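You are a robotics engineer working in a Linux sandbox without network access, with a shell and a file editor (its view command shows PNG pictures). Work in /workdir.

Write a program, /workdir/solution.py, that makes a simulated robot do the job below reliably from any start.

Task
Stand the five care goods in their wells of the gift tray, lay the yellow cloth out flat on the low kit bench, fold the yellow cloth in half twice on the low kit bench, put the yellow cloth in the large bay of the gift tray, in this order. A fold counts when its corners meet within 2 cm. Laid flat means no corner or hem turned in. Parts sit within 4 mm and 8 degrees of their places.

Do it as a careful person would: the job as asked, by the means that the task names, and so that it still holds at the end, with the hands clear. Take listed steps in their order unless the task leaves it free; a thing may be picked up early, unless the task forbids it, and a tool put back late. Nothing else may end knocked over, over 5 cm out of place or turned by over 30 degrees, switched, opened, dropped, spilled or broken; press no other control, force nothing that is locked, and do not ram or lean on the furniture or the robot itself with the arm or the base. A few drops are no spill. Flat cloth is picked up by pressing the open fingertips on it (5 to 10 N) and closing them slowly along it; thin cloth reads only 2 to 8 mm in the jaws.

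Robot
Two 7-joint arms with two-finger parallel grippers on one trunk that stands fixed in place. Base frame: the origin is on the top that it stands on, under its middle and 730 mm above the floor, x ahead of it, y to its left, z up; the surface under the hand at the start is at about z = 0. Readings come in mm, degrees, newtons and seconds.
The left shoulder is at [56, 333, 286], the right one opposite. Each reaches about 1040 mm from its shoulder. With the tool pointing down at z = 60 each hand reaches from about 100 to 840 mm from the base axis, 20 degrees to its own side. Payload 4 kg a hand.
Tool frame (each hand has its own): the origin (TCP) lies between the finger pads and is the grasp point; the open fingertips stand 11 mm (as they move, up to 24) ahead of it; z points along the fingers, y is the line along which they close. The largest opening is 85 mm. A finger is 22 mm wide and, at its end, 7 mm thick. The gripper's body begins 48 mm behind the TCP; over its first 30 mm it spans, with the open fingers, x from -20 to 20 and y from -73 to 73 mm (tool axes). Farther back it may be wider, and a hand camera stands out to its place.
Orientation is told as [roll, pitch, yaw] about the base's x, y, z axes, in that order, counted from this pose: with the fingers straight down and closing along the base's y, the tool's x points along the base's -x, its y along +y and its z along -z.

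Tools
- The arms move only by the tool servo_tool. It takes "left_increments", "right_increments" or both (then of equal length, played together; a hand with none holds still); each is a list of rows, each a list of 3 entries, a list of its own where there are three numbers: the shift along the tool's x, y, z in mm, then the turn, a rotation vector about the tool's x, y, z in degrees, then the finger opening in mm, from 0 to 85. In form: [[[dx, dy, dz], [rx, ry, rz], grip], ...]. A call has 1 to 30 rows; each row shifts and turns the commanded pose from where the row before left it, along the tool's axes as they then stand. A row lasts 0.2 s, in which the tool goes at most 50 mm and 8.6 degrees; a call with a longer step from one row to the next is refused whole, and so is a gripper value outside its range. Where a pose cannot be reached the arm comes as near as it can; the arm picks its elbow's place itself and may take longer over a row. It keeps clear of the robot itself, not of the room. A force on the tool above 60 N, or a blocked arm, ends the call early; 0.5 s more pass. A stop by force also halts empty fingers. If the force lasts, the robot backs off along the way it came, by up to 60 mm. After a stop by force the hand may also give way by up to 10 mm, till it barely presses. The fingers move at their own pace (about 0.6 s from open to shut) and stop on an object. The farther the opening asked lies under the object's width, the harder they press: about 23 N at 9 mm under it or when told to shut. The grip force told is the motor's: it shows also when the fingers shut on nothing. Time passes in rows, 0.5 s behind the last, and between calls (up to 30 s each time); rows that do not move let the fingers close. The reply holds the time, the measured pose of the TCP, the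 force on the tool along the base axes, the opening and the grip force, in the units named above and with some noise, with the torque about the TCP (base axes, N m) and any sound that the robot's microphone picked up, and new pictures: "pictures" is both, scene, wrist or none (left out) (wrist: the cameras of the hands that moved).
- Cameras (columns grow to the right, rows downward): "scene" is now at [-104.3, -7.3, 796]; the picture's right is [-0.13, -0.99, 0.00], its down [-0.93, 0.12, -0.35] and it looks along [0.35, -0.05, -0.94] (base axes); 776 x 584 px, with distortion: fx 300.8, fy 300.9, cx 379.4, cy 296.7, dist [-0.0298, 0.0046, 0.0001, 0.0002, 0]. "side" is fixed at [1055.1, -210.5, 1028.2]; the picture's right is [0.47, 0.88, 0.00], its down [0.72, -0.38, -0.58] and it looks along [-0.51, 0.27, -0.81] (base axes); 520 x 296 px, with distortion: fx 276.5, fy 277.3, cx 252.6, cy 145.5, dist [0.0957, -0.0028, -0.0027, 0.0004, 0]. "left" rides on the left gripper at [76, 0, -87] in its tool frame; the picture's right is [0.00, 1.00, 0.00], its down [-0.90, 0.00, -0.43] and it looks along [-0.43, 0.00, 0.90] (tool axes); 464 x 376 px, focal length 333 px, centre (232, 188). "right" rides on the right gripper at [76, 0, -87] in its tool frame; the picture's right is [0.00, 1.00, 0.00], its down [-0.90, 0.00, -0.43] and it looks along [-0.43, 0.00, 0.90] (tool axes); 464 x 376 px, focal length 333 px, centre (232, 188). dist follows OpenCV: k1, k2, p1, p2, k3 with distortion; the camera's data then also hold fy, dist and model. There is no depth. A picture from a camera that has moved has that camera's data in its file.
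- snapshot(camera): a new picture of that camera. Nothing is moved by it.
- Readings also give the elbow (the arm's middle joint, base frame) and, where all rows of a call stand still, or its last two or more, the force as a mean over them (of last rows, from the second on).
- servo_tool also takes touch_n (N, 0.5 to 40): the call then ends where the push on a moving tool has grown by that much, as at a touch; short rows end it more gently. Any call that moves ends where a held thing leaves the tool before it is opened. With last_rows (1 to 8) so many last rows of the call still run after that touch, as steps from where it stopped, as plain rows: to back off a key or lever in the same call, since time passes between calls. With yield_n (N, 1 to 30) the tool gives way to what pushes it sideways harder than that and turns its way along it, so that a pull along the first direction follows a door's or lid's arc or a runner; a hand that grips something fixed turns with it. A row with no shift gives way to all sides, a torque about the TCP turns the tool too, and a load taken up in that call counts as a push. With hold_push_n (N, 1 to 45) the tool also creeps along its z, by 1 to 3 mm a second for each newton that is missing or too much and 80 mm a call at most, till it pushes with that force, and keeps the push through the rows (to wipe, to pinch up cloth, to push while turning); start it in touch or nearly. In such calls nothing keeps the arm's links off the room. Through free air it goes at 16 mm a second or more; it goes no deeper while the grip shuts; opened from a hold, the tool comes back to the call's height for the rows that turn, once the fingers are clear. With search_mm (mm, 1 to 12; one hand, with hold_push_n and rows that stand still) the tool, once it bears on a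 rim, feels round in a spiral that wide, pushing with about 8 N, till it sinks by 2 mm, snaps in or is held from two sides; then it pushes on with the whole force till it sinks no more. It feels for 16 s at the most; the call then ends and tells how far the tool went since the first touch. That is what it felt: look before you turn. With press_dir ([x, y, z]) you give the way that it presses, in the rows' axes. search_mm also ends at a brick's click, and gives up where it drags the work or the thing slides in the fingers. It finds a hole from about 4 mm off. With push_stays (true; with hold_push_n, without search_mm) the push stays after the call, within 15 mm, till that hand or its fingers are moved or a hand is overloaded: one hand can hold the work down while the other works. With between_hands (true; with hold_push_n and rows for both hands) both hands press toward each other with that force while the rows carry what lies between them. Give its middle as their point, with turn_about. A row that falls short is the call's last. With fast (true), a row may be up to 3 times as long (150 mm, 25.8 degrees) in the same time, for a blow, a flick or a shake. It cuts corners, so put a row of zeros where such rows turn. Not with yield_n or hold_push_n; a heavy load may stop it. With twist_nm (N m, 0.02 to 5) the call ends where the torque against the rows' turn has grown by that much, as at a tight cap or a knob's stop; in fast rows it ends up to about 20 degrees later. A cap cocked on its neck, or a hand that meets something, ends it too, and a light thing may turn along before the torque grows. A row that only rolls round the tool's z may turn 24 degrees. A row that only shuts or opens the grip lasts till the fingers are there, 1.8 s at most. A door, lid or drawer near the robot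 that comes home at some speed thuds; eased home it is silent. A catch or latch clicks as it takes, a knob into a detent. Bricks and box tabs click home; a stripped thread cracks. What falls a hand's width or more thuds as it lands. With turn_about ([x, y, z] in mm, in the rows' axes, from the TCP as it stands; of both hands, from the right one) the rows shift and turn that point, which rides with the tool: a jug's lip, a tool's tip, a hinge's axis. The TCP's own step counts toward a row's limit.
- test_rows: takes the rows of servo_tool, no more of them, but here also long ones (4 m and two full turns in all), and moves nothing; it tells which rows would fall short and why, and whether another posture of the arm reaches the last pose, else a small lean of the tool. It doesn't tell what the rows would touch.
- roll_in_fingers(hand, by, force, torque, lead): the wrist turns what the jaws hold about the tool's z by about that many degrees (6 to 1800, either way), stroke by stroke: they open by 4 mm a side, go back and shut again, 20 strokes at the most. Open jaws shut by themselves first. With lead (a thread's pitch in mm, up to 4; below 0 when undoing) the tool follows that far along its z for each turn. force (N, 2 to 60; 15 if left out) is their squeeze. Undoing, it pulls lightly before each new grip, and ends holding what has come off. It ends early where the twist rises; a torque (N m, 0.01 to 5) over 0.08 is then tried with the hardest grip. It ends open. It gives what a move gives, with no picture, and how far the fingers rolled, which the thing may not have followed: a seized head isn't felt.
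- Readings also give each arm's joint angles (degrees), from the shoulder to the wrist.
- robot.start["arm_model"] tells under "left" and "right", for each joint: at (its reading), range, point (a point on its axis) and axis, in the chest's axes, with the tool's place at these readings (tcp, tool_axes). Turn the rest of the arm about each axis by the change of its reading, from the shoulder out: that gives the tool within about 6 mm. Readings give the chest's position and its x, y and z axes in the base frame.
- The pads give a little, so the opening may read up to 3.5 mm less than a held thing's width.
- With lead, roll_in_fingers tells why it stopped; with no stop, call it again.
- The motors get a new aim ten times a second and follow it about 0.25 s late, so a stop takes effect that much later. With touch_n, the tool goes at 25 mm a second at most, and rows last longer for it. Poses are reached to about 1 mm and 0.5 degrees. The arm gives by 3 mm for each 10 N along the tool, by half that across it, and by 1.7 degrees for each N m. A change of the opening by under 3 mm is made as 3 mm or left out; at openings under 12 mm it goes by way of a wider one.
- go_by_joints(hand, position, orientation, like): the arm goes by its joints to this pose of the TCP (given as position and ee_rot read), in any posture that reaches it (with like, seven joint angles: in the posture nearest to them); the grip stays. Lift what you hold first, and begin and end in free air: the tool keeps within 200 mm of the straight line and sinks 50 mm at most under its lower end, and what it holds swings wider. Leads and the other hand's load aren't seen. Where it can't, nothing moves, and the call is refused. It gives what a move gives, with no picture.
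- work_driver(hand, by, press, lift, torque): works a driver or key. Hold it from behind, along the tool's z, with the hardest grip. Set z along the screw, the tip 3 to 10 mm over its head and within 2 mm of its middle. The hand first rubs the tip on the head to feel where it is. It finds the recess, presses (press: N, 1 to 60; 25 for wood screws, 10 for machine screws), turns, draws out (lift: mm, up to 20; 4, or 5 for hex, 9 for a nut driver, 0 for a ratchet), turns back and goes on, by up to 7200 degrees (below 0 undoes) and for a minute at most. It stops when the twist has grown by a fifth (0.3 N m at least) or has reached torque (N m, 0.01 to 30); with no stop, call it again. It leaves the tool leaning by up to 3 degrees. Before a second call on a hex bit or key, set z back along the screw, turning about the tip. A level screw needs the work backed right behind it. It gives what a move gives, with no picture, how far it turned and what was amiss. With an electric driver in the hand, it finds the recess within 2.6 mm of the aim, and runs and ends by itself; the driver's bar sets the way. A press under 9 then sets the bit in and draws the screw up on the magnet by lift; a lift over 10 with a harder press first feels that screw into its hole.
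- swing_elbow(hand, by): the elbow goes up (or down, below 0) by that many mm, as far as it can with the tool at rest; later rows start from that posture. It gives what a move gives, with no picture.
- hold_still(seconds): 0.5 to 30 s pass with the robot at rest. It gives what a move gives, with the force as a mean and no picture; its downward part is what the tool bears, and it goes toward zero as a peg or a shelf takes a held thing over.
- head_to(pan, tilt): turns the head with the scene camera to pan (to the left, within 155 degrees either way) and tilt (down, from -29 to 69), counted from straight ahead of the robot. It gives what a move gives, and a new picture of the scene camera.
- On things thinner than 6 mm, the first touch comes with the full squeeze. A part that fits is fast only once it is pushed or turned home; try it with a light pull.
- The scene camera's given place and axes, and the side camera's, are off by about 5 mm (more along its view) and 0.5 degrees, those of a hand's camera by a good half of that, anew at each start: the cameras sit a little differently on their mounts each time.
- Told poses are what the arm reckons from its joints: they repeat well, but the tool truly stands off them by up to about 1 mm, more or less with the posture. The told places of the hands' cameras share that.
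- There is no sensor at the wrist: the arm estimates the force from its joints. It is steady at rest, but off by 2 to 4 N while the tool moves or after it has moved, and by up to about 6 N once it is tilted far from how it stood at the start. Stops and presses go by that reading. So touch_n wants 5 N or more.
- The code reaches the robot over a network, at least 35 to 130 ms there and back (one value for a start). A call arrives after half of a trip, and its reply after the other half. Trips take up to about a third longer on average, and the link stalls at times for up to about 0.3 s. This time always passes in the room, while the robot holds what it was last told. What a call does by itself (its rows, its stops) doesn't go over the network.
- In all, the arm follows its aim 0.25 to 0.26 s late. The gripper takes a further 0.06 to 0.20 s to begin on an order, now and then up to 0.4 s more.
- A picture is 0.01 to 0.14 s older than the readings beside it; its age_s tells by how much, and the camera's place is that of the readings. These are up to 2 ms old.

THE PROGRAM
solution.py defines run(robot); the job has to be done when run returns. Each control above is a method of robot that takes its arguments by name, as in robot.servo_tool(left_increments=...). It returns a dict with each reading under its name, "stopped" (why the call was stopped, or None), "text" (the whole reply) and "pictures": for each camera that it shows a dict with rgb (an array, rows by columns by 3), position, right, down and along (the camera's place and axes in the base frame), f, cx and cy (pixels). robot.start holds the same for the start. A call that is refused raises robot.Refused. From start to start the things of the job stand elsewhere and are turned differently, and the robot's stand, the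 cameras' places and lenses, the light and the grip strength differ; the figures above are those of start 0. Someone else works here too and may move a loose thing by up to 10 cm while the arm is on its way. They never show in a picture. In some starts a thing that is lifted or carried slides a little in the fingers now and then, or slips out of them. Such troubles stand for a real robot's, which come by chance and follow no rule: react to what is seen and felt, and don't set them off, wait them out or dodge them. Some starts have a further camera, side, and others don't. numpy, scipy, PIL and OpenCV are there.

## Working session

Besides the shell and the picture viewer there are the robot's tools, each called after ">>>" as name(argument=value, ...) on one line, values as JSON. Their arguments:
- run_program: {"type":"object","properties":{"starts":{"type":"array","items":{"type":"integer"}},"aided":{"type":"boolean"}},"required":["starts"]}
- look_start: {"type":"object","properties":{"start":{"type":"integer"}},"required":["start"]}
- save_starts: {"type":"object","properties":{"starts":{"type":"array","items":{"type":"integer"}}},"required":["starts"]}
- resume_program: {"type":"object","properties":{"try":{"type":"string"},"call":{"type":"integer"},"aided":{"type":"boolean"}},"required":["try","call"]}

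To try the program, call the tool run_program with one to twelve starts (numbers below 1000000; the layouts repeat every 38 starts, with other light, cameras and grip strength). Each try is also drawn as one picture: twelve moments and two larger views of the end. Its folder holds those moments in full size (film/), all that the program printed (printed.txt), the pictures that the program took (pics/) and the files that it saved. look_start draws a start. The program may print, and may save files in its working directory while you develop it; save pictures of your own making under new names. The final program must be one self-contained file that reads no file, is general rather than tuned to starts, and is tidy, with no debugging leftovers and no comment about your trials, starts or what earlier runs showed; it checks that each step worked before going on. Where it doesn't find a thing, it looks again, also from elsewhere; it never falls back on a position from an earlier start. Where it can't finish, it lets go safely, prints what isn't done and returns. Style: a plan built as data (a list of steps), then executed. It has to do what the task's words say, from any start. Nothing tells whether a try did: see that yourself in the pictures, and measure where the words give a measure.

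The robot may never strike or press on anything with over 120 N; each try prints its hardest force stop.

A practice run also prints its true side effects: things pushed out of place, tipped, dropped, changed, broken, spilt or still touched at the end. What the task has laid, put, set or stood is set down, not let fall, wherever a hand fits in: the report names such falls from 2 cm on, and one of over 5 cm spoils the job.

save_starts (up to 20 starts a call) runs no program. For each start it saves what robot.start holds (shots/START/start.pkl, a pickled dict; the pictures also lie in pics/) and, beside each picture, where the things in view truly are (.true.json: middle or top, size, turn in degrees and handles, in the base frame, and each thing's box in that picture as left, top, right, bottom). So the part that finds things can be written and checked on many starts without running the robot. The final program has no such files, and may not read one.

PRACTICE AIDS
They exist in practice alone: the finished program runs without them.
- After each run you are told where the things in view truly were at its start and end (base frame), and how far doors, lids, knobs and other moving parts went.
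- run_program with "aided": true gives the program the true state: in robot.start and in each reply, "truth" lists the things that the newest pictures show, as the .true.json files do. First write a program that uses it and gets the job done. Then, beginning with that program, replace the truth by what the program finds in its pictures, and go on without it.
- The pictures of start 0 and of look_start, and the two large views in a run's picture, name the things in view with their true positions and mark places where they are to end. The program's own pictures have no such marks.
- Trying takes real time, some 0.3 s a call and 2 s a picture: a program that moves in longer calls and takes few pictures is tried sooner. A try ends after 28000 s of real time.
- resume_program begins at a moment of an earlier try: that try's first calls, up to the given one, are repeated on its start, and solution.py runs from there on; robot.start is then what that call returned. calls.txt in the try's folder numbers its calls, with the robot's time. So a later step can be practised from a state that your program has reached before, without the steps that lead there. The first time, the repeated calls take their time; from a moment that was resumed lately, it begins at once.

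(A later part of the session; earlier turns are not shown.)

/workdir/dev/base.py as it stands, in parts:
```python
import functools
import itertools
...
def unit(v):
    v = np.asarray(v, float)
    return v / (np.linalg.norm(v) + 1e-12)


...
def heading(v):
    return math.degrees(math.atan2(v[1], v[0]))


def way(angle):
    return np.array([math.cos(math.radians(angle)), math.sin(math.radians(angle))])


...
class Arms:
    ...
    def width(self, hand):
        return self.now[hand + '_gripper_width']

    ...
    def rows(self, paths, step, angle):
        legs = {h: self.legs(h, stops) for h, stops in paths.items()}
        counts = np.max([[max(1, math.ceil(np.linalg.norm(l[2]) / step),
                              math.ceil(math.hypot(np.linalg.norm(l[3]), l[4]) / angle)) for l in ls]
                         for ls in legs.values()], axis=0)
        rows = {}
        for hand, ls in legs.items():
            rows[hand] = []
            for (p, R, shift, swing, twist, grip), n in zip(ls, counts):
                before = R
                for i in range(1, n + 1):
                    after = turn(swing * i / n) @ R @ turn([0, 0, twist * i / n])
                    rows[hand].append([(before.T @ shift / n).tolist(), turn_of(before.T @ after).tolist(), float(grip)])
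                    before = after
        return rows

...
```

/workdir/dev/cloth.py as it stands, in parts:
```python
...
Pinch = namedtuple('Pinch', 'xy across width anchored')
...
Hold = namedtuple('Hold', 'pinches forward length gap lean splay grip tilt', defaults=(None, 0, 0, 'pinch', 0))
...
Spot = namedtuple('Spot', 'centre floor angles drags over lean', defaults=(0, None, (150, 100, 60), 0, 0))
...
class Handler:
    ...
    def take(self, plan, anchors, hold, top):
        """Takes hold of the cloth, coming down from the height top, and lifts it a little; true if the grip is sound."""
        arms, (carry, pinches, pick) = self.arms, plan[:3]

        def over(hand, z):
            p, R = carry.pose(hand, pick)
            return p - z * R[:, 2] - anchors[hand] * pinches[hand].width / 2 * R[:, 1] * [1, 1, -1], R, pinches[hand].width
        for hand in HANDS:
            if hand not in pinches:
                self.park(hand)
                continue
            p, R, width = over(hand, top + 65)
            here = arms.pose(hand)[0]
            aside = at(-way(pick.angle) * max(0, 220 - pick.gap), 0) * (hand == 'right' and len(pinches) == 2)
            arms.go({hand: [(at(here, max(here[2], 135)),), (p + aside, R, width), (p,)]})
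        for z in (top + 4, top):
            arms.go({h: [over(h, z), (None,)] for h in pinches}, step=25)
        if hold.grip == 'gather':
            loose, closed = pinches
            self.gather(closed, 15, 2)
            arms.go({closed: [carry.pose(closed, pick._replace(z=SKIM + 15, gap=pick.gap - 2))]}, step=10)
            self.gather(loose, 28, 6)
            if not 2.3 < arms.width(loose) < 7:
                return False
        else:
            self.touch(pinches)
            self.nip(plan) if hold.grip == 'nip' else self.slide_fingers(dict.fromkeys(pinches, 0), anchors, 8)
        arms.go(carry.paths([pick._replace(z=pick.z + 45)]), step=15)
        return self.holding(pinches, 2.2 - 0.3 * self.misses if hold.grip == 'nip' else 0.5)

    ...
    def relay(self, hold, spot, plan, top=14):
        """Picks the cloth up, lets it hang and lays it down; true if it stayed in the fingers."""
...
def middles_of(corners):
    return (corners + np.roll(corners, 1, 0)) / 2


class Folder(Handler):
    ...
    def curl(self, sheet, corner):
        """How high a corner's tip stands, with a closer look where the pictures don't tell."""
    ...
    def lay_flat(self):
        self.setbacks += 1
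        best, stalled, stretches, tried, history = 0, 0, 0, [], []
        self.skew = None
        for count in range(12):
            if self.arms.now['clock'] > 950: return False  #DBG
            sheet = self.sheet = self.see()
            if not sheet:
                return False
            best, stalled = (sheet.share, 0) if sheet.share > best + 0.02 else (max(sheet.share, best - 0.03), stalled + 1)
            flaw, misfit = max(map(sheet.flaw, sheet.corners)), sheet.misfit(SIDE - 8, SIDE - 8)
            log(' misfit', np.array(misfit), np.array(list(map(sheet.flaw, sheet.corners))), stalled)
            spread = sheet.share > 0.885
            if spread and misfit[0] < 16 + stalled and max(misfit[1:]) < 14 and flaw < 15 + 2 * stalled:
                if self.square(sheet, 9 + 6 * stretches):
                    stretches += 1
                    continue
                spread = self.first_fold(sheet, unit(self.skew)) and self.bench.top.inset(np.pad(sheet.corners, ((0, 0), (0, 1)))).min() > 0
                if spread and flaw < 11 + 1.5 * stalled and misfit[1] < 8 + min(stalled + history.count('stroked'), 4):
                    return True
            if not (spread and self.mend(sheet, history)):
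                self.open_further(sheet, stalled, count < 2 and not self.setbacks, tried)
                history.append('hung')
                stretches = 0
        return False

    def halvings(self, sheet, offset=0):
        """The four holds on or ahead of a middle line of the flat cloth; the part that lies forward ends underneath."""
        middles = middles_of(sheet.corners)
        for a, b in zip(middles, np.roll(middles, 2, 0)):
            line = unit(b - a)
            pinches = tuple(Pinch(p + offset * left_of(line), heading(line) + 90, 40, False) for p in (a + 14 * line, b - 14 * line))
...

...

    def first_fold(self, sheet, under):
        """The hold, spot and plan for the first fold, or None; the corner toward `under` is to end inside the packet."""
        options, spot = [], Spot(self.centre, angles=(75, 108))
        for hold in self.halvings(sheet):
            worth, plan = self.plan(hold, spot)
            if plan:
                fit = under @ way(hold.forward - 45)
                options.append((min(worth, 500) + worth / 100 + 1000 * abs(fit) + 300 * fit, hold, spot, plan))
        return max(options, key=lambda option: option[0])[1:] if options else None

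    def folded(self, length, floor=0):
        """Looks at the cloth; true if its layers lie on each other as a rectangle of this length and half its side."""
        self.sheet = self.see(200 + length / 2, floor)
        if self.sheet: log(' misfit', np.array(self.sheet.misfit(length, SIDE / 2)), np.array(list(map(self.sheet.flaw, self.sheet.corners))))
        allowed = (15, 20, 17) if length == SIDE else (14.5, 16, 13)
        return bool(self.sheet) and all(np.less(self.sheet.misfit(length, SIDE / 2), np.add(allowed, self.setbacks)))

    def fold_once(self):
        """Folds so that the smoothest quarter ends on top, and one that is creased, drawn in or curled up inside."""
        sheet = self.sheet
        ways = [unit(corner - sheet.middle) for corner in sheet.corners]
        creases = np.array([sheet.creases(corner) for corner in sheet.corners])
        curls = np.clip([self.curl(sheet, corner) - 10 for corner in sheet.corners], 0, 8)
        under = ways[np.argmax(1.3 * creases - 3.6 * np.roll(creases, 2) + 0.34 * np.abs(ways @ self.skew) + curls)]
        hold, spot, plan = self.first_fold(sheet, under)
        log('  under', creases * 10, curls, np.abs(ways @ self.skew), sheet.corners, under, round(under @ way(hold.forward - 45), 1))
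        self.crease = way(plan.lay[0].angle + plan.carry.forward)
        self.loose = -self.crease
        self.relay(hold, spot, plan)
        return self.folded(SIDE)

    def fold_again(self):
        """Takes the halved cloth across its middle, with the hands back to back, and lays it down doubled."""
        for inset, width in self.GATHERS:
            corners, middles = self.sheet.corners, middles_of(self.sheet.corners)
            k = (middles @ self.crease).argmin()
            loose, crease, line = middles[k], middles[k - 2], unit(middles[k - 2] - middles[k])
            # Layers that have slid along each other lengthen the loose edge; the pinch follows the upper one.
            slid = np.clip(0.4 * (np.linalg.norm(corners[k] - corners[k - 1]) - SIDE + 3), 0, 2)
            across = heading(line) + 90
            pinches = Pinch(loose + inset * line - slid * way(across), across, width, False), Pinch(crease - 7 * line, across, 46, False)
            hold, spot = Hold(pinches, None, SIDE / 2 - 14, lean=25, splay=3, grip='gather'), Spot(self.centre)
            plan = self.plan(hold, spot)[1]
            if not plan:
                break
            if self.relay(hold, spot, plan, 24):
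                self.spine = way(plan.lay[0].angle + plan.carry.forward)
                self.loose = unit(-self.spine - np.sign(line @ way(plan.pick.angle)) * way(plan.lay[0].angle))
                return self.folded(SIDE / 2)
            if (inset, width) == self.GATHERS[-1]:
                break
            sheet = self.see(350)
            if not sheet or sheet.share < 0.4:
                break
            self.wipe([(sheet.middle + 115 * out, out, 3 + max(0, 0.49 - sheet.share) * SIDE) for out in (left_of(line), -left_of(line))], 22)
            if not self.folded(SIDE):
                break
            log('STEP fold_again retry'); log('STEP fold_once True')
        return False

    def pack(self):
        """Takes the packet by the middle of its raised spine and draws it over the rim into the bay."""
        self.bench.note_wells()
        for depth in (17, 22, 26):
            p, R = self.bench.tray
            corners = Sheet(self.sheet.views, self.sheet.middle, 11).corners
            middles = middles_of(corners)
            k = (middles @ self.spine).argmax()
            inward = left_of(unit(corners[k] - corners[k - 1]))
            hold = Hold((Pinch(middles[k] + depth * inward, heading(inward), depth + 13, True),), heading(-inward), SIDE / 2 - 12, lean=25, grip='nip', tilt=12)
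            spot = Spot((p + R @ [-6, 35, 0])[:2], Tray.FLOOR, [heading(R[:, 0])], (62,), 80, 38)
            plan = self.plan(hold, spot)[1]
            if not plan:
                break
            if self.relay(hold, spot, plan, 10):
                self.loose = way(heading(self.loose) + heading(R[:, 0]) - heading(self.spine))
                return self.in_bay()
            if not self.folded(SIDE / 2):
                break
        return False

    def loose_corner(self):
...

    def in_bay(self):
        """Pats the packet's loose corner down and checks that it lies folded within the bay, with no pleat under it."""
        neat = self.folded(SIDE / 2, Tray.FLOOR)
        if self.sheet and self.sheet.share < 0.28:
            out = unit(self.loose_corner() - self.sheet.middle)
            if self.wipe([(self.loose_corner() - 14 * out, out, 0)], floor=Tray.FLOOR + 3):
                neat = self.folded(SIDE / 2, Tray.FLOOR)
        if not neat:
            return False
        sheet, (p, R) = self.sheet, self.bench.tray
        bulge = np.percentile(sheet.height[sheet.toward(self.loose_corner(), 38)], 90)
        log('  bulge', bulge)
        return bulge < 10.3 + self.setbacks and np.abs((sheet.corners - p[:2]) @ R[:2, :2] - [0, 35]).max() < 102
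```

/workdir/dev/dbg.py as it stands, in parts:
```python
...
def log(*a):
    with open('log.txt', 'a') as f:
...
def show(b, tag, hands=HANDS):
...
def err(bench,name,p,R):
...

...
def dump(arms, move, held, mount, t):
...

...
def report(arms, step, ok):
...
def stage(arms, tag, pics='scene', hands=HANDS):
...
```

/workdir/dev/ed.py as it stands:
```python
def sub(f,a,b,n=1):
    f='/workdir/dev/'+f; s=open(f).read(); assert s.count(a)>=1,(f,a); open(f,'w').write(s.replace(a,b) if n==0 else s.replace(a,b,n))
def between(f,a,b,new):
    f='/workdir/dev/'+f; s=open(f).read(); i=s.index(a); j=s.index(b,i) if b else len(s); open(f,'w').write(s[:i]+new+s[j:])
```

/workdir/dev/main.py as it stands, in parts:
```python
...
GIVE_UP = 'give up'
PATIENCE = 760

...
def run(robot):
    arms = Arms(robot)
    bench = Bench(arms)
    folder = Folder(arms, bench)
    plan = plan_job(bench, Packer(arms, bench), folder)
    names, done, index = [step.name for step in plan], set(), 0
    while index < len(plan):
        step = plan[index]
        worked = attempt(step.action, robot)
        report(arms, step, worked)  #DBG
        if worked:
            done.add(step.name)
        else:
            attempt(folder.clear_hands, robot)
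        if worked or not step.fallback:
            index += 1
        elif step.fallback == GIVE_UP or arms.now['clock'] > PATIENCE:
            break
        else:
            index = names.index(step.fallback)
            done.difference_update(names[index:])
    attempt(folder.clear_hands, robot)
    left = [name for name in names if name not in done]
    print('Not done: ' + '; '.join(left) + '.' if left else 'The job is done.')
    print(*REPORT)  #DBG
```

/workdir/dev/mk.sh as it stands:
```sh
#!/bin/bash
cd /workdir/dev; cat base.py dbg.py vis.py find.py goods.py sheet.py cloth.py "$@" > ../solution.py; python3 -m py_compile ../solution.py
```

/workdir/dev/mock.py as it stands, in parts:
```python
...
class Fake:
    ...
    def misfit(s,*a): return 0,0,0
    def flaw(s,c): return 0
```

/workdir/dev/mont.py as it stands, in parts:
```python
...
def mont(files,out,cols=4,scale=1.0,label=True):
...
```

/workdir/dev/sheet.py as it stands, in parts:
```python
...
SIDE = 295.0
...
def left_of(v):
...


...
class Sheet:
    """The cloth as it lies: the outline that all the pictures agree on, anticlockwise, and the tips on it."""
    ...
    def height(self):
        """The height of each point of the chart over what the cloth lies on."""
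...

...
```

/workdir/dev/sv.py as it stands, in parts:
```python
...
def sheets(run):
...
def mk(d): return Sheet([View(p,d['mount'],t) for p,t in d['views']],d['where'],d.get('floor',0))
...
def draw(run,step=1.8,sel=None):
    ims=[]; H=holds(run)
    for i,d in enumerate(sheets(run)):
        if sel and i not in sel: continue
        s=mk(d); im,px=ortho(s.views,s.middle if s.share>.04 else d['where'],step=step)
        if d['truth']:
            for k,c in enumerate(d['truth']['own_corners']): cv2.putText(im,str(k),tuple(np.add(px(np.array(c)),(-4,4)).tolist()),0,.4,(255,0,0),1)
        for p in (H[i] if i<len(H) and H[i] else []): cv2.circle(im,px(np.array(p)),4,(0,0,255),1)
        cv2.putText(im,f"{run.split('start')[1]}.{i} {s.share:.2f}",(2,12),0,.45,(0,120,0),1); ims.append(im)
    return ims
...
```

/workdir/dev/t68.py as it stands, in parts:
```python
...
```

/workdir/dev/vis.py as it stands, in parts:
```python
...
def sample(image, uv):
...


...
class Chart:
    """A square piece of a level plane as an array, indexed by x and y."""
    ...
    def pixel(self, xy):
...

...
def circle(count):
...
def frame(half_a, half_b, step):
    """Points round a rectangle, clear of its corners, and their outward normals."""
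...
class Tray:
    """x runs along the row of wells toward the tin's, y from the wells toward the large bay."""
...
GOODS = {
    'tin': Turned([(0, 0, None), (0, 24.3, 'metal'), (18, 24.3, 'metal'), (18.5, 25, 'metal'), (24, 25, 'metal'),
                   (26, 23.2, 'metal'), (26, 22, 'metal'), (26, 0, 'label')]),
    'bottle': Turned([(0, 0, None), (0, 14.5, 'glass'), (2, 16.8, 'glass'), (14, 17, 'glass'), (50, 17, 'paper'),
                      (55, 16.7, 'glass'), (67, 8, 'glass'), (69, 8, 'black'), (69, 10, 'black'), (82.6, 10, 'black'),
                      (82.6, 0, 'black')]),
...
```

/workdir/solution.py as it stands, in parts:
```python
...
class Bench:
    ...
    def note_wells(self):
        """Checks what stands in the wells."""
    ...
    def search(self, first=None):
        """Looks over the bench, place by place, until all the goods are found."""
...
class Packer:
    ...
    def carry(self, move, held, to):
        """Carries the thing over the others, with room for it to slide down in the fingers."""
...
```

```bash
cd /workdir/dev; export OMP_NUM_THREADS=1; cat hv.py; cat > t81.py <<'E'
from sv import *
L=[('042_start158',7),('041_start117',5),('038_start36',7),('037_start4',6),('039_start17',5),('037_start28',5),('041_start140',7),('040_start86',6),('041_start135',5),('042_start171',5)]
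ims=[]
for run,i in L:
    D=sheets(run)[i]; sh=mk(D); ch=Chart(sh.middle,110,2,0.9); uv=sh.chart.pixel(ch.points)
    h=sample(sh.height.astype('f4'),uv); im=cv2.applyColorMap(np.clip(h*9,0,255).astype('u1'),cv2.COLORMAP_TURBO)
    im[sample(sh.mask.astype('f4'),uv)<.5]=0
    for k,c in enumerate(D['truth']['own_corners']):
        p=ch.pixel(np.array([c]))[0].astype(int); cv2.circle(im,tuple(map(int,p)),2,(255,255,255),-1); cv2.putText(im,str(k),tuple(map(int,p+3)),0,.35,(255,255,255),1)
    cv2.putText(im,run,(2,12),0,.4,(255,255,255),1); ims.append(im)
mont(ims,'a.png',5)
E
python3 t81.py
```

```text
from sv import *
def panel(run,i,half=225,step=1.2):
    d=sheets(run)[i]; sh=mk(d); im,px=ortho(sh.views,sh.middle,half=half,step=step)
    ch=Chart(sh.middle,half,0,step); h=sample(sh.height.astype('f4'),sh.chart.pixel(ch.points))
    hm=cv2.applyColorMap(np.clip((h+3)*10,0,255).astype('u1'),cv2.COLORMAP_TURBO); hm[sample(sh.mask,sh.chart.pixel(ch.points))==0]=0
    hm=np.ascontiguousarray(hm[::-1,::-1])
    if d['truth']:
        for k,c in enumerate(d['truth']['own_corners']): cv2.circle(im,px(np.array(c)),2,(255,0,0),1)
    cv2.polylines(hm,[np.array([px(c) for c in sh.corners])],True,(255,255,255),1)
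    cv2.putText(im,f"{run.split('start')[1]}.{i}",(2,12),0,.45,(0,120,0),1)
    return im,hm
if __name__=='__main__':
    half=float(sys.argv[2]); P=[panel(f'{sys.argv[1]}_start{a.split(".")[0]}',int(a.split(".")[1]),half,half/160) for a in sys.argv[3:]]
    mont([p[0] for p in P]+[p[1] for p in P],'a.png',len(P))
```

View /workdir/dev/a.png

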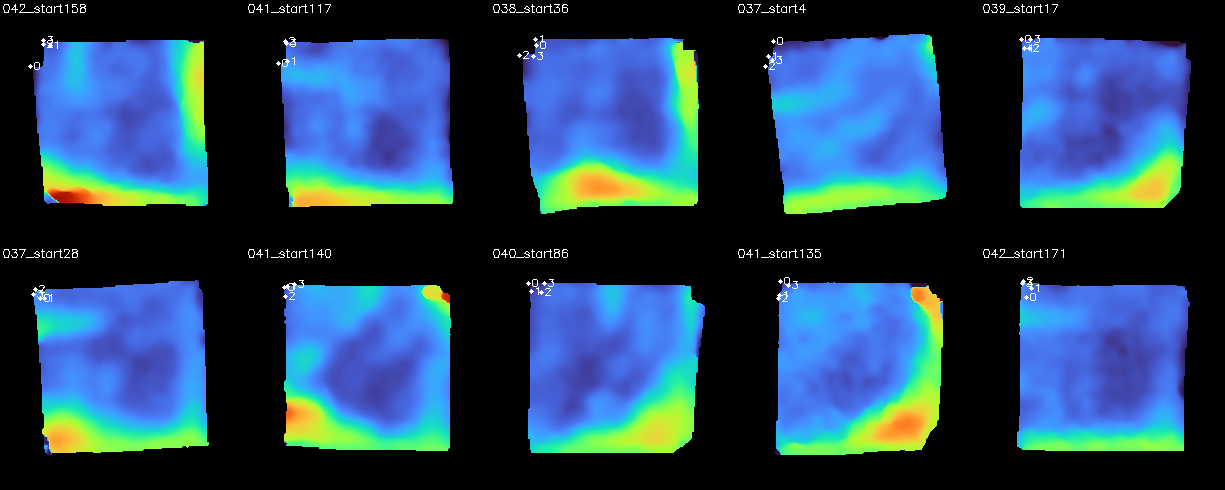

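```bash
cd /workdir/dev; export OMP_NUM_THREADS=1; cp cloth.py cloth_042.py; cat > e1.py <<'E'
from ed import *
sub('cloth.py','2.3 < arms.width(loose) < 7','2.3 < arms.width(loose) < 5.8')
sub('cloth.py','self.first_fold(sheet, unit(self.skew))','self.first_folds(sheet)')
between('cloth.py','    def first_fold(self','    def folded(self','''    def first_folds(self, sheet):
        """The ways of making the first fold that the arms can follow: (hold, spot, plan)."""
        spot = Spot(self.centre, angles=(75, 108))
        options = [(hold, spot, self.plan(hold, spot)[1]) for hold in self.halvings(sheet)]
        return [option for option in options if option[2]]

''')
between('cloth.py','    def fold_once(self','        self.crease = way(plan','''    def fold_once(self):
        """Folds so that the smoothest quarter ends on top, and one that is creased, drawn in or curled up inside."""
        sheet = self.sheet
        ways = np.array([unit(corner - sheet.middle) for corner in sheet.corners])
        creases = np.array([sheet.creases(corner) for corner in sheet.corners])
        curls = np.clip([self.curl(sheet, corner) - 10 for corner in sheet.corners], 0, 8)
        inside = 1.3 * creases - 3.6 * np.roll(creases, 2) + 0.34 * np.abs(ways @ self.skew) + curls
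        hold, spot, plan = max(self.first_folds(sheet), key=lambda fold: inside[(ways @ way(fold[0].forward - 45)).argmax()])
        log('  under', creases * 10, curls, np.abs(ways @ self.skew), inside, sheet.corners, hold.forward - 45)
''')
sub('cloth.py','''                return self.folded(SIDE / 2)
            if (inset''','''                return self.folded(SIDE / 2) and self.ease_pleat()
            if (inset''')
between('cloth.py','    def pack(self','    def in_bay(self','''    def corner(self, toward):
        return self.sheet.corners[(self.sheet.corners @ toward).argmax()]

    def move_packet(self, spot):
        """Takes the folded cloth by the middle of its raised spine, lets it hang and lays it down."""
        for depth in (17, 22, 26):
            corners = Sheet(self.sheet.views, self.sheet.middle, 11).corners
            middles = middles_of(corners)
            k = (middles @ self.spine).argmax()
            inward = left_of(unit(corners[k] - corners[k - 1]))
            pinch = Pinch(middles[k] + depth * inward, heading(inward), depth + 13, True)
            hold = Hold((pinch,), heading(-inward), SIDE / 2 - 12, lean=25, grip='nip', tilt=12)
            plan = self.plan(hold, spot)[1]
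            if not plan:
                break
            if self.relay(hold, spot, plan, 10):
                turned = plan.lay[0].angle + plan.carry.forward - heading(self.spine)
                self.spine, self.loose = (way(heading(side) + turned) for side in (self.spine, self.loose))
                return True
            if not self.folded(SIDE / 2):
                break
        return False

    def ease_pleat(self):
        """A bulge at the open end of the spine is a pleat that draws the lowest corner in; hanging lets it drop out."""
        if self.sheet.flaw(self.corner(self.loose + math.sqrt(2) * self.spine)) < 17.5:
            return True
        log('  PLEAT')
        self.move_packet(Spot(self.centre, angles=[heading(self.spine)]))
        return self.folded(SIDE / 2)

    def pack(self):
        """Draws the folded cloth over the tray's rim into the bay."""
        self.bench.note_wells()
        p, R = self.bench.tray
        return self.move_packet(Spot((p + R @ [-6, 35, 0])[:2], Tray.FLOOR, [heading(R[:, 0])], (62,), 80, 38)) and self.in_bay()

''')
sub('cloth.py','self.loose_corner()','self.corner(self.loose)',0)
sub('main.py','PATIENCE = 760','PATIENCE = 1400')
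sub('cloth.py',"            if self.arms.now['clock'] > 950: return False  #DBG\n","")
sub('main.py',"        report(arms, step, worked)  #DBG\n","        report(arms, step, worked)  #DBG\n        print(f\"{arms.now['clock']:.0f} s: {step.name}: {'done' if worked else 'failed'}\")\n")
E
python3 e1.py; cat > fin.py <<'E'
import re,ast,sys
src=''.join(open(f'/workdir/dev/{n}.py').read() for n in 'base vis find goods sheet cloth main'.split())
out=[l for l in src.split('\n') if not (l.rstrip().endswith('#DBG') or re.match(r'\s*(log|show|keep|dump)\(|\s*t = truth\(|\s*if self.sheet: log\(',l))]
src='\n'.join(out); tree=ast.parse(src)
for w in ('log(','show(','truth','DBG','WATCH','stage(','.raw','open(','pickle','err('):
    for l in out:
        if re.search(r'(?<![\w])'+re.escape(w),l): print('LEFT',w,l)
names=[n.id for n in ast.walk(tree) if isinstance(n,ast.Name) and isinstance(n.ctx,ast.Load)]+[n.attr for n in ast.walk(tree) if isinstance(n,ast.Attribute) and isinstance(n.ctx,ast.Load)]
for n in ast.walk(tree):
    if isinstance(n,(ast.FunctionDef,ast.ClassDef)) and n.name not in names and not n.name.startswith('__'): print('unused def',n.name)
    if isinstance(n,ast.Attribute) and isinstance(n.ctx,ast.Store) and n.attr not in names: print('unused attr',n.attr)
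    if isinstance(n,ast.FunctionDef):
        loads={m.id for m in ast.walk(n) if isinstance(m,ast.Name) and isinstance(m.ctx,ast.Load)}
        for v in {m.id for m in ast.walk(n) if isinstance(m,ast.Name) and isinstance(m.ctx,ast.Store)}|{a.arg for a in n.args.args}:
            if v not in loads and v not in('_','self'): print('unused var',n.name,v)
import builtins
stores={n.id for n in ast.walk(tree) if isinstance(n,ast.Name) and isinstance(n.ctx,ast.Store)}|{n.name for n in ast.walk(tree) if isinstance(n,(ast.FunctionDef,ast.ClassDef,ast.ExceptHandler))}|{n.arg for n in ast.walk(tree) if isinstance(n,ast.arg)}|{a.asname or a.name for n in ast.walk(tree) if isinstance(n,(ast.Import,ast.ImportFrom)) for a in n.names}
print('undefined',{n.id for n in ast.walk(tree) if isinstance(n,ast.Name) and n.id not in stores and not hasattr(builtins,n.id)})
for n in tree.body:
    if isinstance(n,ast.Assign):
        for m in ast.walk(n.targets[0]):
            if isinstance(m,ast.Name) and m.id not in names: print('unused const',m.id)
open(sys.argv[1],'w').write(src); print(len(out),'lines; longest',max(map(len,out)),'over 130:',sum(len(l)>130 for l in out))
E
python3 fin.py /tmp/final.py; ./mk.sh main.py; sed -i 's/^for ang in.*/for ang in ():/; s/def flaw(s,c): return 0/def flaw(s,c): return 20/' t68.py mock.py; cat >> t68.py <<'E'
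for sp in (0,-10,10):
    sv.Sheet=lambda *a:Fake(F.centre,sp,147,147); F.sheet=Fake(F.centre,sp,147,147); F.sheet.views=[]; F.spine=way(sp); F.loose=way(sp-135); print('-- pleat',sp,F.corner(F.loose+2**.5*F.spine)); F.ease_pleat(); print(F.spine,F.loose)
E
python3 t68.py 040_start77 2 2>&1 | grep -v HOLD | sed -n '/under/,/fold2 75 5/p;/pack 330/,$p' | cut -c1-200
```

```text
LEFT log(         c = np.log(level + 4) + 0.22 * (level / 255) ** 4
LEFT log(         fit = cv2.filter2D(counts, -1, np.log(1 + 30 * usual), borderType=cv2.BORDER_CONSTANT) - (grid ** 2).sum(-1) / 0.2 ** 2
LEFT log(         grain = np.log(view.rgb[..., :2].sum(-1) + 8)
unused var settle_upright quality
unused def run
unused var rows p
unused var holds p
undefined set()
1957 lines; longest 167 over 130: 43
  under [-0.8 -3.1  3.7  2.6] [0. 0. 0. 0.] [5.9 0.1 5.9 0. ] [ 0.6 -1.3  2.8  1.5] [[ 215.2  -88.6]
 [ 472.5 -229.1]
 [ 606.6   23.9]
 [ 355.6  167.2]] 15.8
  plan ['left', 'right'] 151 165 -90.0
 misfit [144.4   1.9   3.2] [4.2 4.6 3.3 3.5]
False
-- fold2 75 0
  plan 932.7 [['right', 'left'], 76, 90, -90, 100]
  plan ['right', 'left'] 76 90 -90
-- fold2 75 5
-- pack 330
  plan 450.9 [['left'], -30, 45, 0.0, 62]
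  plan ['left'] -30 45 0.0
-- pleat 0 [ 468.5 -118.5]
  PLEAT
  plan 1500.0 [['left'], 0, 0, 0.0, 150]
  plan ['left'] 0 0 0.0
[1. 0.] [-0.70710678 -0.70710678]
-- pleat -10 [ 454.62022879 -130.1465109 ]
  PLEAT
  plan 1439.5 [['left'], -10, -10, 0.0, 150]
  plan ['left'] -10 -10 0.0
[ 0.98480775 -0.17364818] [-0.81915204 -0.57357644]
-- pleat 10 [ 480.1465109  -104.62022879]
  PLEAT
  plan 1500.0 [['left'], 10, 10, 0.0, 150]
  plan ['left'] 10 10 0.0
[0.98480775 0.17364818] [-0.57357644 -0.81915204]
```

```bash
cd /workdir/dev; sed -n 1,140p vis.py; grep -n "#" vis.py find.py | sed -n 1,40p | cut -c1-170
```

```text
# ---------------------------------------------------------------- pictures

# Colours against the bench's: log brightness, log red/green, log green/blue; their spreads; how common they are.
COLOURS = {
    'red': ((-0.78, 0.58, 0.01), (0.35, 0.12, 0.07), 1), 'blue': ((-0.78, -0.47, -0.52), (0.35, 0.11, 0.09), 1),
    'wax': ((-0.24, 0.165, 0.205), (0.24, 0.04, 0.06), 1), 'beech': ((0.03, 0.078, 0.035), (0.25, 0.027, 0.032), 1),
    'felt': ((-0.12, -0.09, -0.135), (0.32, 0.025, 0.03), 0.3), 'glass': ((-1.18, 0.345, 0.22), (0.25, 0.12, 0.13), 1),
    'paper': ((0.11, -0.097, -0.115), (0.25, 0.025, 0.03), 1), 'black': ((-1.18, -0.117, -0.195), (0.35, 0.04, 0.05), 1),
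    'label': ((0.27, 0.01, 0.33), (0.18, 0.04, 0.08), 1), 'metal': ((-0.33, -0.135, -0.17), (0.48, 0.045, 0.05), 0.5),
    'cloth': ((-0.16, 0.065, 0.5), (0.3, 0.04, 0.1), 6), 'rim': ((-0.37, 0.277, 0.14), (0.25, 0.045, 0.055), 3),
    'bench': ((-0.05, 0.0, 0.0), (0.27, 0.02, 0.03), 25), 'bay': ((0.16, -0.031, -0.01), (0.2, 0.02, 0.03), 6),
    'board': ((-0.16, -0.213, -0.203), (0.25, 0.027, 0.03), 10), 'insert': ((-0.83, 0.09, -0.055), (0.25, 0.04, 0.05), 2),
    'floor': ((-1.03, 0.145, 0.055), (0.3, 0.06, 0.07), 10), 'other': ((-0.5, 0.05, 0.05), (0.8, 0.3, 0.3), 4)}


def sample(image, uv):
    flat = np.asarray(uv, np.float32).reshape(-1, 2)
    count = len(flat)
    flat = np.concatenate([flat, np.zeros((-count % 1024 or 1024, 2), np.float32)]).reshape(-1, 1024, 2)
    values = cv2.remap(image, flat, None, cv2.INTER_LINEAR)
    return values.reshape((-1,) + image.shape[2:])[:count].reshape(np.shape(uv)[:-1] + image.shape[2:])


class View:
    """A picture with its camera. mount is the camera's shift and turn off its told place."""

    def __init__(self, picture, mount=None, tool=None):
        self.rgb = np.asarray(picture['rgb'], np.float32)
        self.focal = np.array([picture['f'], picture.get('fy', picture['f'])])
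        self.centre = np.array([picture['cx'], picture['cy']])
        self.dist = picture.get('dist', [0, 0])
        self.told = (np.array(picture['position'], float),
                     Rotation.from_matrix([picture['right'], picture['down'], picture['along']]).as_matrix())
        self.remount(np.zeros(6) if mount is None else mount)
        self.clear = np.zeros(self.rgb.shape[:2], np.uint8)
        self.clear[2:-2, 2:-2] = 1
        self.fingers = self.finger_mask(*tool) if tool else 0 * self.clear
        self.clear[self.fingers > 0] = 0
        self.tone = np.sqrt(cv2.GaussianBlur(self.rgb, (0, 0), 0.7) / self.rgb.mean((0, 1)) + 0.05)

    def remount(self, mount):
        eye, axes = self.told
        self.eye, self.axes = eye + mount[:3] @ axes, turn(mount[3:]).T @ axes

    def finger_mask(self, p, R, width):
        tip, mask = tip_length(width), 0 * self.clear
        for side in (1, -1):
            rings = ((tip + 1.5, 12.5, -1.5, 9), (tip - 38, 13, -1.5, 13), (tip - 62, 16, -4, 26))
            points = [[x * half, side * (width / 2 + y), z] for z, half, *ys in rings for y in ys for x in (1, -1)]
            uv = self.project(p + np.array(points) @ R.T)
            cv2.fillConvexPoly(mask, cv2.convexHull(uv.round().astype(np.int32)), 1)
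        return mask

    def tint(self):
        """Brightness and two colour ratios of each pixel, against those of the bench."""
        level = cv2.GaussianBlur(self.rgb, (0, 0), 0.9)
        c = np.log(level + 4) + 0.22 * (level / 255) ** 4
        tint = np.dstack([c[..., 1], c[..., 0] - c[..., 1], c[..., 1] - c[..., 2]])
        seen, grey = tint[self.clear > 0], tint[cv2.erode(self.fingers, np.ones((17, 17))) > 0]
        bench = np.array([np.percentile(seen[:, 0], 75), 0.175, 0.255])
        if len(grey) > 500:
            bench[1:] = np.median(grey[grey[:, 0] <= np.median(grey[:, 0]), 1:], 0) + [0.07, 0.155]
        seen = seen[seen[:, 0] > np.percentile(seen[:, 0], 95) - 0.6]
        ticks = np.linspace(-0.6, 0.6, 121)
        counts = np.histogram2d(*(seen[:, 1:] - bench[1:]).T, bins=121, range=[[-0.605, 0.605]] * 2)[0] / len(seen)
        grid = np.stack(np.meshgrid(ticks, ticks, indexing='ij'), -1)
        usual = sum(np.exp(-0.5 * (((grid - COLOURS[c][0][1:]) / COLOURS[c][1][1:]) ** 2).sum(-1)) * share
                    for c, share in (('bench', 1), ('bay', 0.3), ('board', 0.6), ('cloth', 0.15), ('rim', 0.1)))
        fit = cv2.filter2D(counts, -1, np.log(1 + 30 * usual), borderType=cv2.BORDER_CONSTANT) - (grid ** 2).sum(-1) / 0.2 ** 2
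        bench[1:] += grid[np.unravel_index(fit.argmax(), fit.shape)]
        alike = seen[np.linalg.norm(seen[:, 1:] - bench[1:], axis=1) < 0.04]
        if len(alike) > 0.04 * self.clear.size:
            bench = np.median(alike, 0)
        return tint - bench.astype(np.float32)

    def colours(self):
        """The chance of each of the known colours at each pixel; an overexposed pixel's true tint may be higher than it seems."""
        burnt, odds = cv2.GaussianBlur(self.rgb, (0, 0), 0.9)[..., [1, 0, 1]] > 249, []
        for mean, spread, share in COLOURS.values():
            off = (self.tint - np.float32(mean)) / np.float32(spread)
            off[burnt & (off < 0)] *= 0.15
            odds.append(np.float32(share / np.prod(spread)) * (1 + (off ** 2).sum(-1) / 8) ** -5.5)
        return np.array(odds) / sum(odds)

    def colour(self, name):
        return self.colours[list(COLOURS).index(name)] * self.clear

    def project(self, points):
        q = (points - self.eye) @ self.axes.T
        xy = q[..., :2] / np.maximum(q[..., 2:], 1.0)
        if self.dist[0]:
            r2 = np.minimum((xy ** 2).sum(-1, keepdims=True), 4.0)
            xy = xy * (1 + self.dist[0] * r2 + self.dist[1] * r2 ** 2)
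        return self.centre + self.focal * xy

    def shows(self, uv):
        return sample(self.clear, uv) > 0

    def ground(self, uv, z):
        """Where the rays through these pixels of a hand camera meet the height z."""
        rays = np.column_stack([(uv - self.centre) / self.focal, np.ones(len(uv))]) @ self.axes
        return (self.eye + rays * ((z - self.eye[2]) / rays[:, 2:]))[:, :2]

    def edges(self, uv, normal, reach):
        """How far along each normal the clearest edge lies, in pixels, and its strength.

        Over a long reach the whole outline is shifted as one."""
        steps = np.arange(-reach - 1, reach + 1.01, 0.5)
        line = uv[:, None] + steps[:, None] * normal[:, None]
        side = normal[:, None, ::-1] * [1, -1]
        tone = (sample(self.tone, line) + sample(self.tone, line + side) + sample(self.tone, line - side)) / 3
        change = tone[:, 2:] - tone[:, :-2]
        grey = change.mean(-1)
        slope = np.sqrt(grey ** 2 + 6 * ((change - grey[..., None]) ** 2).sum(-1))
        n = np.arange(len(uv))
        if reach > 4:
            grid = np.mgrid[-reach:reach + 1, -reach:reach + 1].reshape(2, -1).T
            shifts = grid[np.linalg.norm(grid, axis=1) <= reach] @ normal.T
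            under = slope[n, np.rint(2 * (shifts + reach) + 1).astype(int)]
            best = np.sqrt(under).sum(1).argmax()
            return shifts[best], under[best]
        peak = (slope[:, 1:-1] >= slope[:, :-2]) & (slope[:, 1:-1] >= slope[:, 2:])
        worth = peak * np.sqrt(slope[:, 1:-1]) * np.exp(-0.5 * (steps[2:-2] / reach) ** 2)
        best = worth.argmax(1) + 1
        a, b, c = slope[n, best - 1], slope[n, best], slope[n, best + 1]
        shift = steps[best + 1] + 0.25 * np.clip((a - c) / np.minimum(a - 2 * b + c, -1e-9), -1, 1)
        return shift, b * peak.any(1)


class Chart:
    """A square piece of a level plane as an array, indexed by x and y."""

    def __init__(self, middle, half, z, step):
        ticks = np.arange(-half, half + 0.1, step)
        self.step, self.origin = step, np.asarray(middle[:2], float) - half
        self.points = np.stack(np.meshgrid(ticks + middle[0], ticks + middle[1], [z], indexing='ij'), -1)[:, :, 0]
vis.py:3:# ---------------------------------------------------------------- pictures
vis.py:5:# Colours against the bench's: log brightness, log red/green, log green/blue; their spreads; how common they are.
vis.py:211:# ---------------------------------------------------------------- shapes
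find.py:3:# ---------------------------------------------------------------- finding the goods
```

```bash
cd /workdir/dev; awk 'length>135 {print NR": "$0}' /tmp/final.py; grep -n "def settle_upright" -A14 find.py; grep -h '"""' vis.py find.py | sed -n '8,$p' | cut -c1-150; grep -n "p, R = self.bench.goods\[name\]\|shape, (p, R)" goods.py
```

```text
83:         return Posture(self.shoulder[hand] + elbow, reach, math.degrees(math.atan2(elbow[:2] @ unit(e[:2]), elbow[2])), angle_between(hinge, unit(cross(elbow, fore))),
89:         return min((arm.reach - 255) / 4, (722 - arm.reach) / 4, arm.lean + 12 * passing, (100 - arm.twist) / 2, 2 * (arm.bend - 8), 113 - arm.bend,
497:                 ring = circle(max(1, round(2 * math.pi * r * self.lengths[i] / count / spacing ** 2))) @ turn([0, 0, 137 * len(points)])[:2, :2]
540:             ticks = [[half * n[k]] if n[k] else np.linspace(3 - half, half - 3, int(half / 4) + 1) for k, half in enumerate(self.size / 2)]
906:         places = [middle] + [middle + at(200 * d, 0) for d in circle(6)] + [self.tray[0] + self.tray[1] @ [x, -280, 0] for x in (120, -120)]
935:                 merit = 0.2 * depth - 0.05 * slant - 0.04 * lean - 0.002 * max(slant - 45, 0) ** 2 - 6 * abs((R @ L)[2, 1]) * (slant > 30)
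967:                 picks += [(h[0] + 0.6 * min(gap, 8) + 4 * min(gap - 2, 0) + 0.3 * play + 0.06 * min(ease, 20), h, pose, thickness + 2 * play)
1152:             laid.append(cv2.warpPerspective(grain, lens @ view.axes @ plane, chart.points.shape[:2], flags=cv2.INTER_LINEAR | cv2.WARP_INVERSE_MAP))
1405:         start, gap = spot.centre - forward * (length / 2 + drag + 15 * bool(hold.gap)), hold.gap or pick.gap * (1.005 if hold.grip == 'gather' else 1.015)
1409:         lay = [Stance(start + s * forward, angle, gap, spot.floor + z, spot.lean + (hold.lean - spot.lean) * share) for s, z, share in profile]
1410:         high = lay[0]._replace(centre=start if spot.over or not gap else spot.centre, gap=gap - 15 * bool(hold.gap), z=length + 35 + spot.over)
1443:             pick = Stance(places.mean(0), angle, np.linalg.norm(places[0] - places[-1]), self.ground(places[0]) + 0.2 * hold.tilt, hold.tilt, 1)
1447:                 carry = Carry({h: p.across + flip - angle for (h, p), flip in zip(pinches.items(), flips)}, twists, forward, hold.splay)
1469:             rows[hand] = [[[0, anchors[hand] * (a - b) / 2, tip_length(a) - tip_length(b)], [0, 0, 0], b] for a, b in zip(steps, steps[1:])]
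1535:             arms.go({h: [(None,) if lifted else raised(plan.carry.pose(h, plan.pick), 4), (None, None, 26), (None,)] for h in hands}, step=15)
1537:         arms.go({h: [backed(arms.pose(h), 20), (at(arms.pose(h)[0], 100), plan.carry.pose(h, end._replace(lean=end.lean / 3))[1])] for h in hands}, step=25)
1556:             lay[-1:] = [lay[-1]._replace(z=21)] * 2 + [lay[-1]._replace(z=z, gap=lay[-1].gap - slack) for z, slack in ((16, 4), (11, 12), (5, 20))]
1591:             if (min(arms.ease(hand, *pose) for pose in poses) > 1 and clearance(hand_balls(22, 22), poses, self.bench.solids()).min() > 0
1617:             room = min(clearance(hand_balls(width, width), [raised(pose, -9) for pose in poses], self.bench.solids()).min() for poses in strokes.values())
1646:             arms.go({h: [(None,), (None,), (arms.pose(h)[0] + shifts[h],)] + [(None,)] * 15 * bool(floor) for h in strokes}, step=3, hold_push_n=7)
1647:         arms.go({h: [raised(arms.pose(h), 9), (None, None, 22), raised(arms.pose(h), 20), raised(arms.pose(h), 110)] for h in strokes}, step=25)
1694:         return any(self.wipe([(corner - reach * out, out, reach - 7), (corner - (reach + far) * out, -out, 0)], held=True) for far in (170, 220, 270))
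1723:             yield 0.01 + (0.04 + 0.6 * tip.worth) * (tows and sheet.share < 0.55), tip.point, functools.partial(self.draw_out, sheet, tip)
1732:             merit *= 0.3 ** sum(np.linalg.norm(place - old) < 25 for old in tried[-3:]) * self.chance.uniform(1, 1 + 0.5 * (stalled > 1))
1795:         options = [(*self.plan(hold, spot), hold) for hold in self.halvings(sheet, -SIDE / 4) if (corner - sheet.middle) @ way(hold.forward) < 0]
1836:             pinches = Pinch(loose + inset * line - slid * way(across), across, width, False), Pinch(crease - 7 * line, across, 46, False)
1850:             self.wipe([(sheet.middle + 115 * out, out, 3 + max(0, 0.49 - sheet.share) * SIDE) for out in (left_of(line), -left_of(line))], 22)
72:def settle_upright(shape, fit, views):
73-    """A thing that hardly leans stands quite upright."""
74-    quality, p, R = fit
75-    if R[2, 2] < math.cos(math.radians(7.5)):
76-        return fit
77-    fits = [refine(shape, p + UP * z, turn([0, 0, heading(R[:, 0])]), views, (2, 2, 2, 0.01, 0.01, 5), (2, 1.5)) for z in (0, -7, 7)]
78-    return max(fits, key=lambda fit: fit[0])
79-
80-
81-def settle_block(best, views):
82-    """Tells the block's sides from its top by their width, and its foot by the pale felt."""
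83-    shape, (_, p, R) = GOODS['block'], best
84-    level = turn([0, 0, heading(R[:, 1]) - 90])
85-    poses = [(p, R @ turn([0, 90, 0]))] + [(at(p, z), level @ turn([0, 90 * (z in (13, 22)), 0])) for z in (15, 24, 13, 22)]
86-    quality, p, R = max([best] + [refine(shape, *pose, views) for pose in poses], key=lambda fit: fit[0])
        """The mean over the views of layer(view), and how many of them show each point."""
    """Moves a shape's pose until its outline lies on the edges in the pictures.
    Returns the pose and the share of the outline that has an edge on it."""
    """Points round a rectangle, clear of its corners, and their outward normals."""
    """A box or an upright cylinder in its own frame, to keep clear of."""
        """How far points lie inside a level box, seen from above."""
    """The crumpled cloth, to keep clear of."""
    """x runs along the row of wells toward the tin's, y from the wells toward the large bay."""
    """A round thing; its profile is a list of (height, radius, colour of the stretch up to there)."""
    """A block, longest along its y, with its edges eased by a millimetre."""
    """For many poses at once: the share of the visible skin that shows the colour it should."""
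    """Places on the bench round middle where the pictures agree on the thing's colours."""
    """The best poses by colour near a place: one each for standing, leaning and lying."""
    """Fits a pose to the edges. Returns how good it is (0 to 1), and the pose."""
    """A thing that hardly leans stands quite upright."""
    """Tells the block's sides from its top by their width, and its foot by the pale felt."""
    """The best fit of one of the goods within radius of middle, as (quality, place, orientation)."""
    """The tray's rough pose, from the pattern of its red rim and dark insert, as (likeness, place, orientation)."""
    """The board as a solid, or None."""
    """The bench that the robot stands on, as a solid."""
212:        shape, (p, R) = GOODS[name], self.bench.goods[name]
240:        p, R = self.bench.goods[name]
```

```bash
cd /workdir/dev; export OMP_NUM_THREADS=1; cat > e1.py <<'E'
from ed import *
sub('find.py','    quality, p, R = fit\n    if R[2, 2] < math.cos','    _, p, R = fit\n    if R[2, 2] < math.cos')
sub('goods.py','shape, (p, R) = GOODS[name], self.bench.goods[name]','shape, R = GOODS[name], self.bench.goods[name][1]')
sub('base.py','for (p, R, shift, swing, twist, grip), n in zip','for (_, R, shift, swing, twist, grip), n in zip')
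sub('goods.py',' - 0.002 * max(slant - 45, 0) ** 2 - 6 * abs',' - 0.002 * max(slant - 45, 0) ** 2\n                merit -= 6 * abs')
sub('cloth.py',"start, gap = spot.centre - forward * (length / 2 + drag + 15 * bool(hold.gap)), hold.gap or","start = spot.centre - forward * (length / 2 + drag + 15 * bool(hold.gap))\n        gap = hold.gap or")
sub('cloth.py',"yield 0.01 + (0.04 + 0.6 * tip.worth) * (tows and sheet.share < 0.55), tip.point,","merit = 0.01 + (0.04 + 0.6 * tip.worth) * (tows and sheet.share < 0.55)\n            yield merit, tip.point,")
sub('cloth.py',"for old in tried[-3:]) * self.chance","for old in tried[-3:])\n            merit *= self.chance")
sub('cloth.py',"pinches = Pinch(loose + inset * line - slid * way(across), across, width, False), Pinch(crease - 7 * line, across, 46, False)","pinches = (Pinch(loose + inset * line - slid * way(across), across, width, False),\n                       Pinch(crease - 7 * line, across, 46, False))")
sub('base.py','import functools','''"""Stands the care goods in their wells, then lays the yellow cloth flat, folds it twice and puts it in the tray's bay.

Lengths are in millimetres and angles in degrees, in the base frame. A pose is a pair (position, rotation matrix).
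"""
import functools''')
sub('fin.py',"src='\\n'.join(out); tree","""before=ast.dump(ast.parse('\\n'.join(out)))
def wrapped(l):
    if len(l)<=132 or l.lstrip().startswith(('#','\"\"\"')): return [l]
    stack,cands=[],[]
    for i,c in enumerate(l):
        if c in '([{': stack.append(i)
        elif c in ')]}' and stack: stack.pop()
        elif c==' ' and stack and i<=132:
            kind=0 if re.match(r' (for|if|and) ',l[i:]) else 1 if l[i-1]==',' else 3 if re.match(r' [+-] ',l[i:]) else None
            if kind is not None and stack[-1]+len(l)-i<=132 and not re.search(r' for [\\w, ()]*$',l[:i].split(' in ')[-1]): cands.append((len(stack)*2+kind,-i,stack[-1]+1))
    if not cands: print('long',l); return [l]
    _,i,col=min(cands); r=[l[:-i],' '*col+l[1-i:]]
    if '-v' in sys.argv: print(*r,sep='\\n')
    return r
out=[x for l in out for x in wrapped(l)]; assert ast.dump(ast.parse('\\n'.join(out)))==before
src='\\n'.join(out); tree""")
E
python3 e1.py; python3 fin.py /tmp/final.py -v | cut -c1-140
```

```text
        return Posture(self.shoulder[hand] + elbow, reach, math.degrees(math.atan2(elbow[:2] @ unit(e[:2]), elbow[2])),
                       angle_between(hinge, unit(cross(elbow, fore))),
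        return min((arm.reach - 255) / 4, (722 - arm.reach) / 4, arm.lean + 12 * passing, (100 - arm.twist) / 2, 2 * (arm.bend - 8),
                   113 - arm.bend,
long                 ring = circle(max(1, round(2 * math.pi * r * self.lengths[i] / count / spacing ** 2))) @ turn([0, 0, 137 * len(points)]
            ticks = [[half * n[k]] if n[k] else np.linspace(3 - half, half - 3, int(half / 4) + 1)
                     for k, half in enumerate(self.size / 2)]
    grid = np.stack(np.meshgrid(ticks + middle[0], ticks + middle[1], np.arange(10, GOODS[name].height + 20, 12), indexing='ij'),
                    -1)
    fits = [refine(shape, p + UP * z, turn([0, 0, heading(R[:, 0])]), views, (2, 2, 2, 0.01, 0.01, 5), (2, 1.5))
            for z in (0, -7, 7)]
        if self.arms.now['left_joint angles'][6] * self.arms.posture('left', target,
                                                                     rpy(0, 0, azimuth + 180 + bearings[0])).roll < 0:
        places = [middle] + [middle + at(200 * d, 0) for d in circle(6)] + [self.tray[0] + self.tray[1] @ [x, -280, 0]
                                                                            for x in (120, -120)]
        spots = [s for s in spots if bench.top.inset(s) > 80
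                 and min(o.distance(at(s, 8)[None])[0] for o in bench.solids(name)) > 75]
                picks += [(h[0] + 0.6 * min(gap, 8) + 4 * min(gap - 2, 0) + 0.3 * play + 0.06 * min(ease, 20), h, pose,
                           thickness + 2 * play)
            laid.append(cv2.warpPerspective(grain, lens @ view.axes @ plane, chart.points.shape[:2],
                                            flags=cv2.INTER_LINEAR | cv2.WARP_INVERSE_MAP))
        lay = [Stance(start + s * forward, angle, gap, spot.floor + z, spot.lean + (hold.lean - spot.lean) * share)
               for s, z, share in profile]
        high = lay[0]._replace(centre=start
                               if spot.over or not gap else spot.centre, gap=gap - 15 * bool(hold.gap), z=length + 35 + spot.over)
            worst = min(worst,
                        20 + clearance(hand_balls(16 if hold.grip == 'nip' else 40, 0), poses, self.bench.solids()).min() * 5)
            pick = Stance(places.mean(0), angle, np.linalg.norm(places[0] - places[-1]), self.ground(places[0]) + 0.2 * hold.tilt,
                          hold.tilt, 1)
                carry = Carry({h: p.across + flip - angle for (h, p), flip in zip(pinches.items(), flips)}, twists, forward,
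                              hold.splay)
            rows[hand] = [[[0, anchors[hand] * (a - b) / 2, tip_length(a) - tip_length(b)], [0, 0, 0], b]
                          for a, b in zip(steps, steps[1:])]
            arms.go({h: [(None,) if lifted else raised(plan.carry.pose(h, plan.pick), 4), (None, None, 26), (None,)]
                     for h in hands}, step=15)
        arms.go({h: [backed(arms.pose(h), 20), (at(arms.pose(h)[0], 100), plan.carry.pose(h, end._replace(lean=end.lean / 3))[1])]
                 for h in hands}, step=25)
            lay[-1:] = [lay[-1]._replace(z=21)] * 2 + [lay[-1]._replace(z=z, gap=lay[-1].gap - slack)
                                                       for z, slack in ((16, 4), (11, 12), (5, 20))]
        worth = (np.minimum(cloth, 190).mean(0) - 0.7 * np.linalg.norm(trail[-1] - self.centre, axis=1)
                 - 0.15 * np.abs(length - 620)
            if (min(arms.ease(hand, *pose) for pose in poses) > 1
                and clearance(hand_balls(22, 22), poses, self.bench.solids()).min() > 0
            room = min(clearance(hand_balls(width, width), [raised(pose, -9) for pose in poses], self.bench.solids()).min()
                       for poses in strokes.values())
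            arms.go({h: [(None,), (None,), (arms.pose(h)[0] + shifts[h],)] + [(None,)] * 15 * bool(floor) for h in strokes}, step=3,
                    hold_push_n=7)
        arms.go({h: [raised(arms.pose(h), 9), (None, None, 22), raised(arms.pose(h), 20), raised(arms.pose(h), 110)]
                 for h in strokes}, step=25)
        return any(self.wipe([(corner - reach * out, out, reach - 7), (corner - (reach + far) * out, -out, 0)], held=True)
                   for far in (170, 220, 270))
            pinches = tuple(Pinch(p + offset * left_of(line), heading(line) + 90, 40, False)
                            for p in (a + 14 * line, b - 14 * line))
        options = [(*self.plan(hold, spot), hold) for hold in self.halvings(sheet, -SIDE / 4)
                   if (corner - sheet.middle) @ way(hold.forward) < 0]
            self.wipe([(sheet.middle + 115 * out, out, 3 + max(0, 0.49 - sheet.share) * SIDE)
                       for out in (left_of(line), -left_of(line))], 22)
LEFT log(         c = np.log(level + 4) + 0.22 * (level / 255) ** 4
LEFT log(         fit = cv2.filter2D(counts, -1, np.log(1 + 30 * usual), borderType=cv2.BORDER_CONSTANT) - (grid ** 2).sum(-1) / 0.2 ** 2
LEFT log(         grain = np.log(view.rgb[..., :2].sum(-1) + 8)
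unused def run
undefined set()
1994 lines; longest 144 over 130: 12
```

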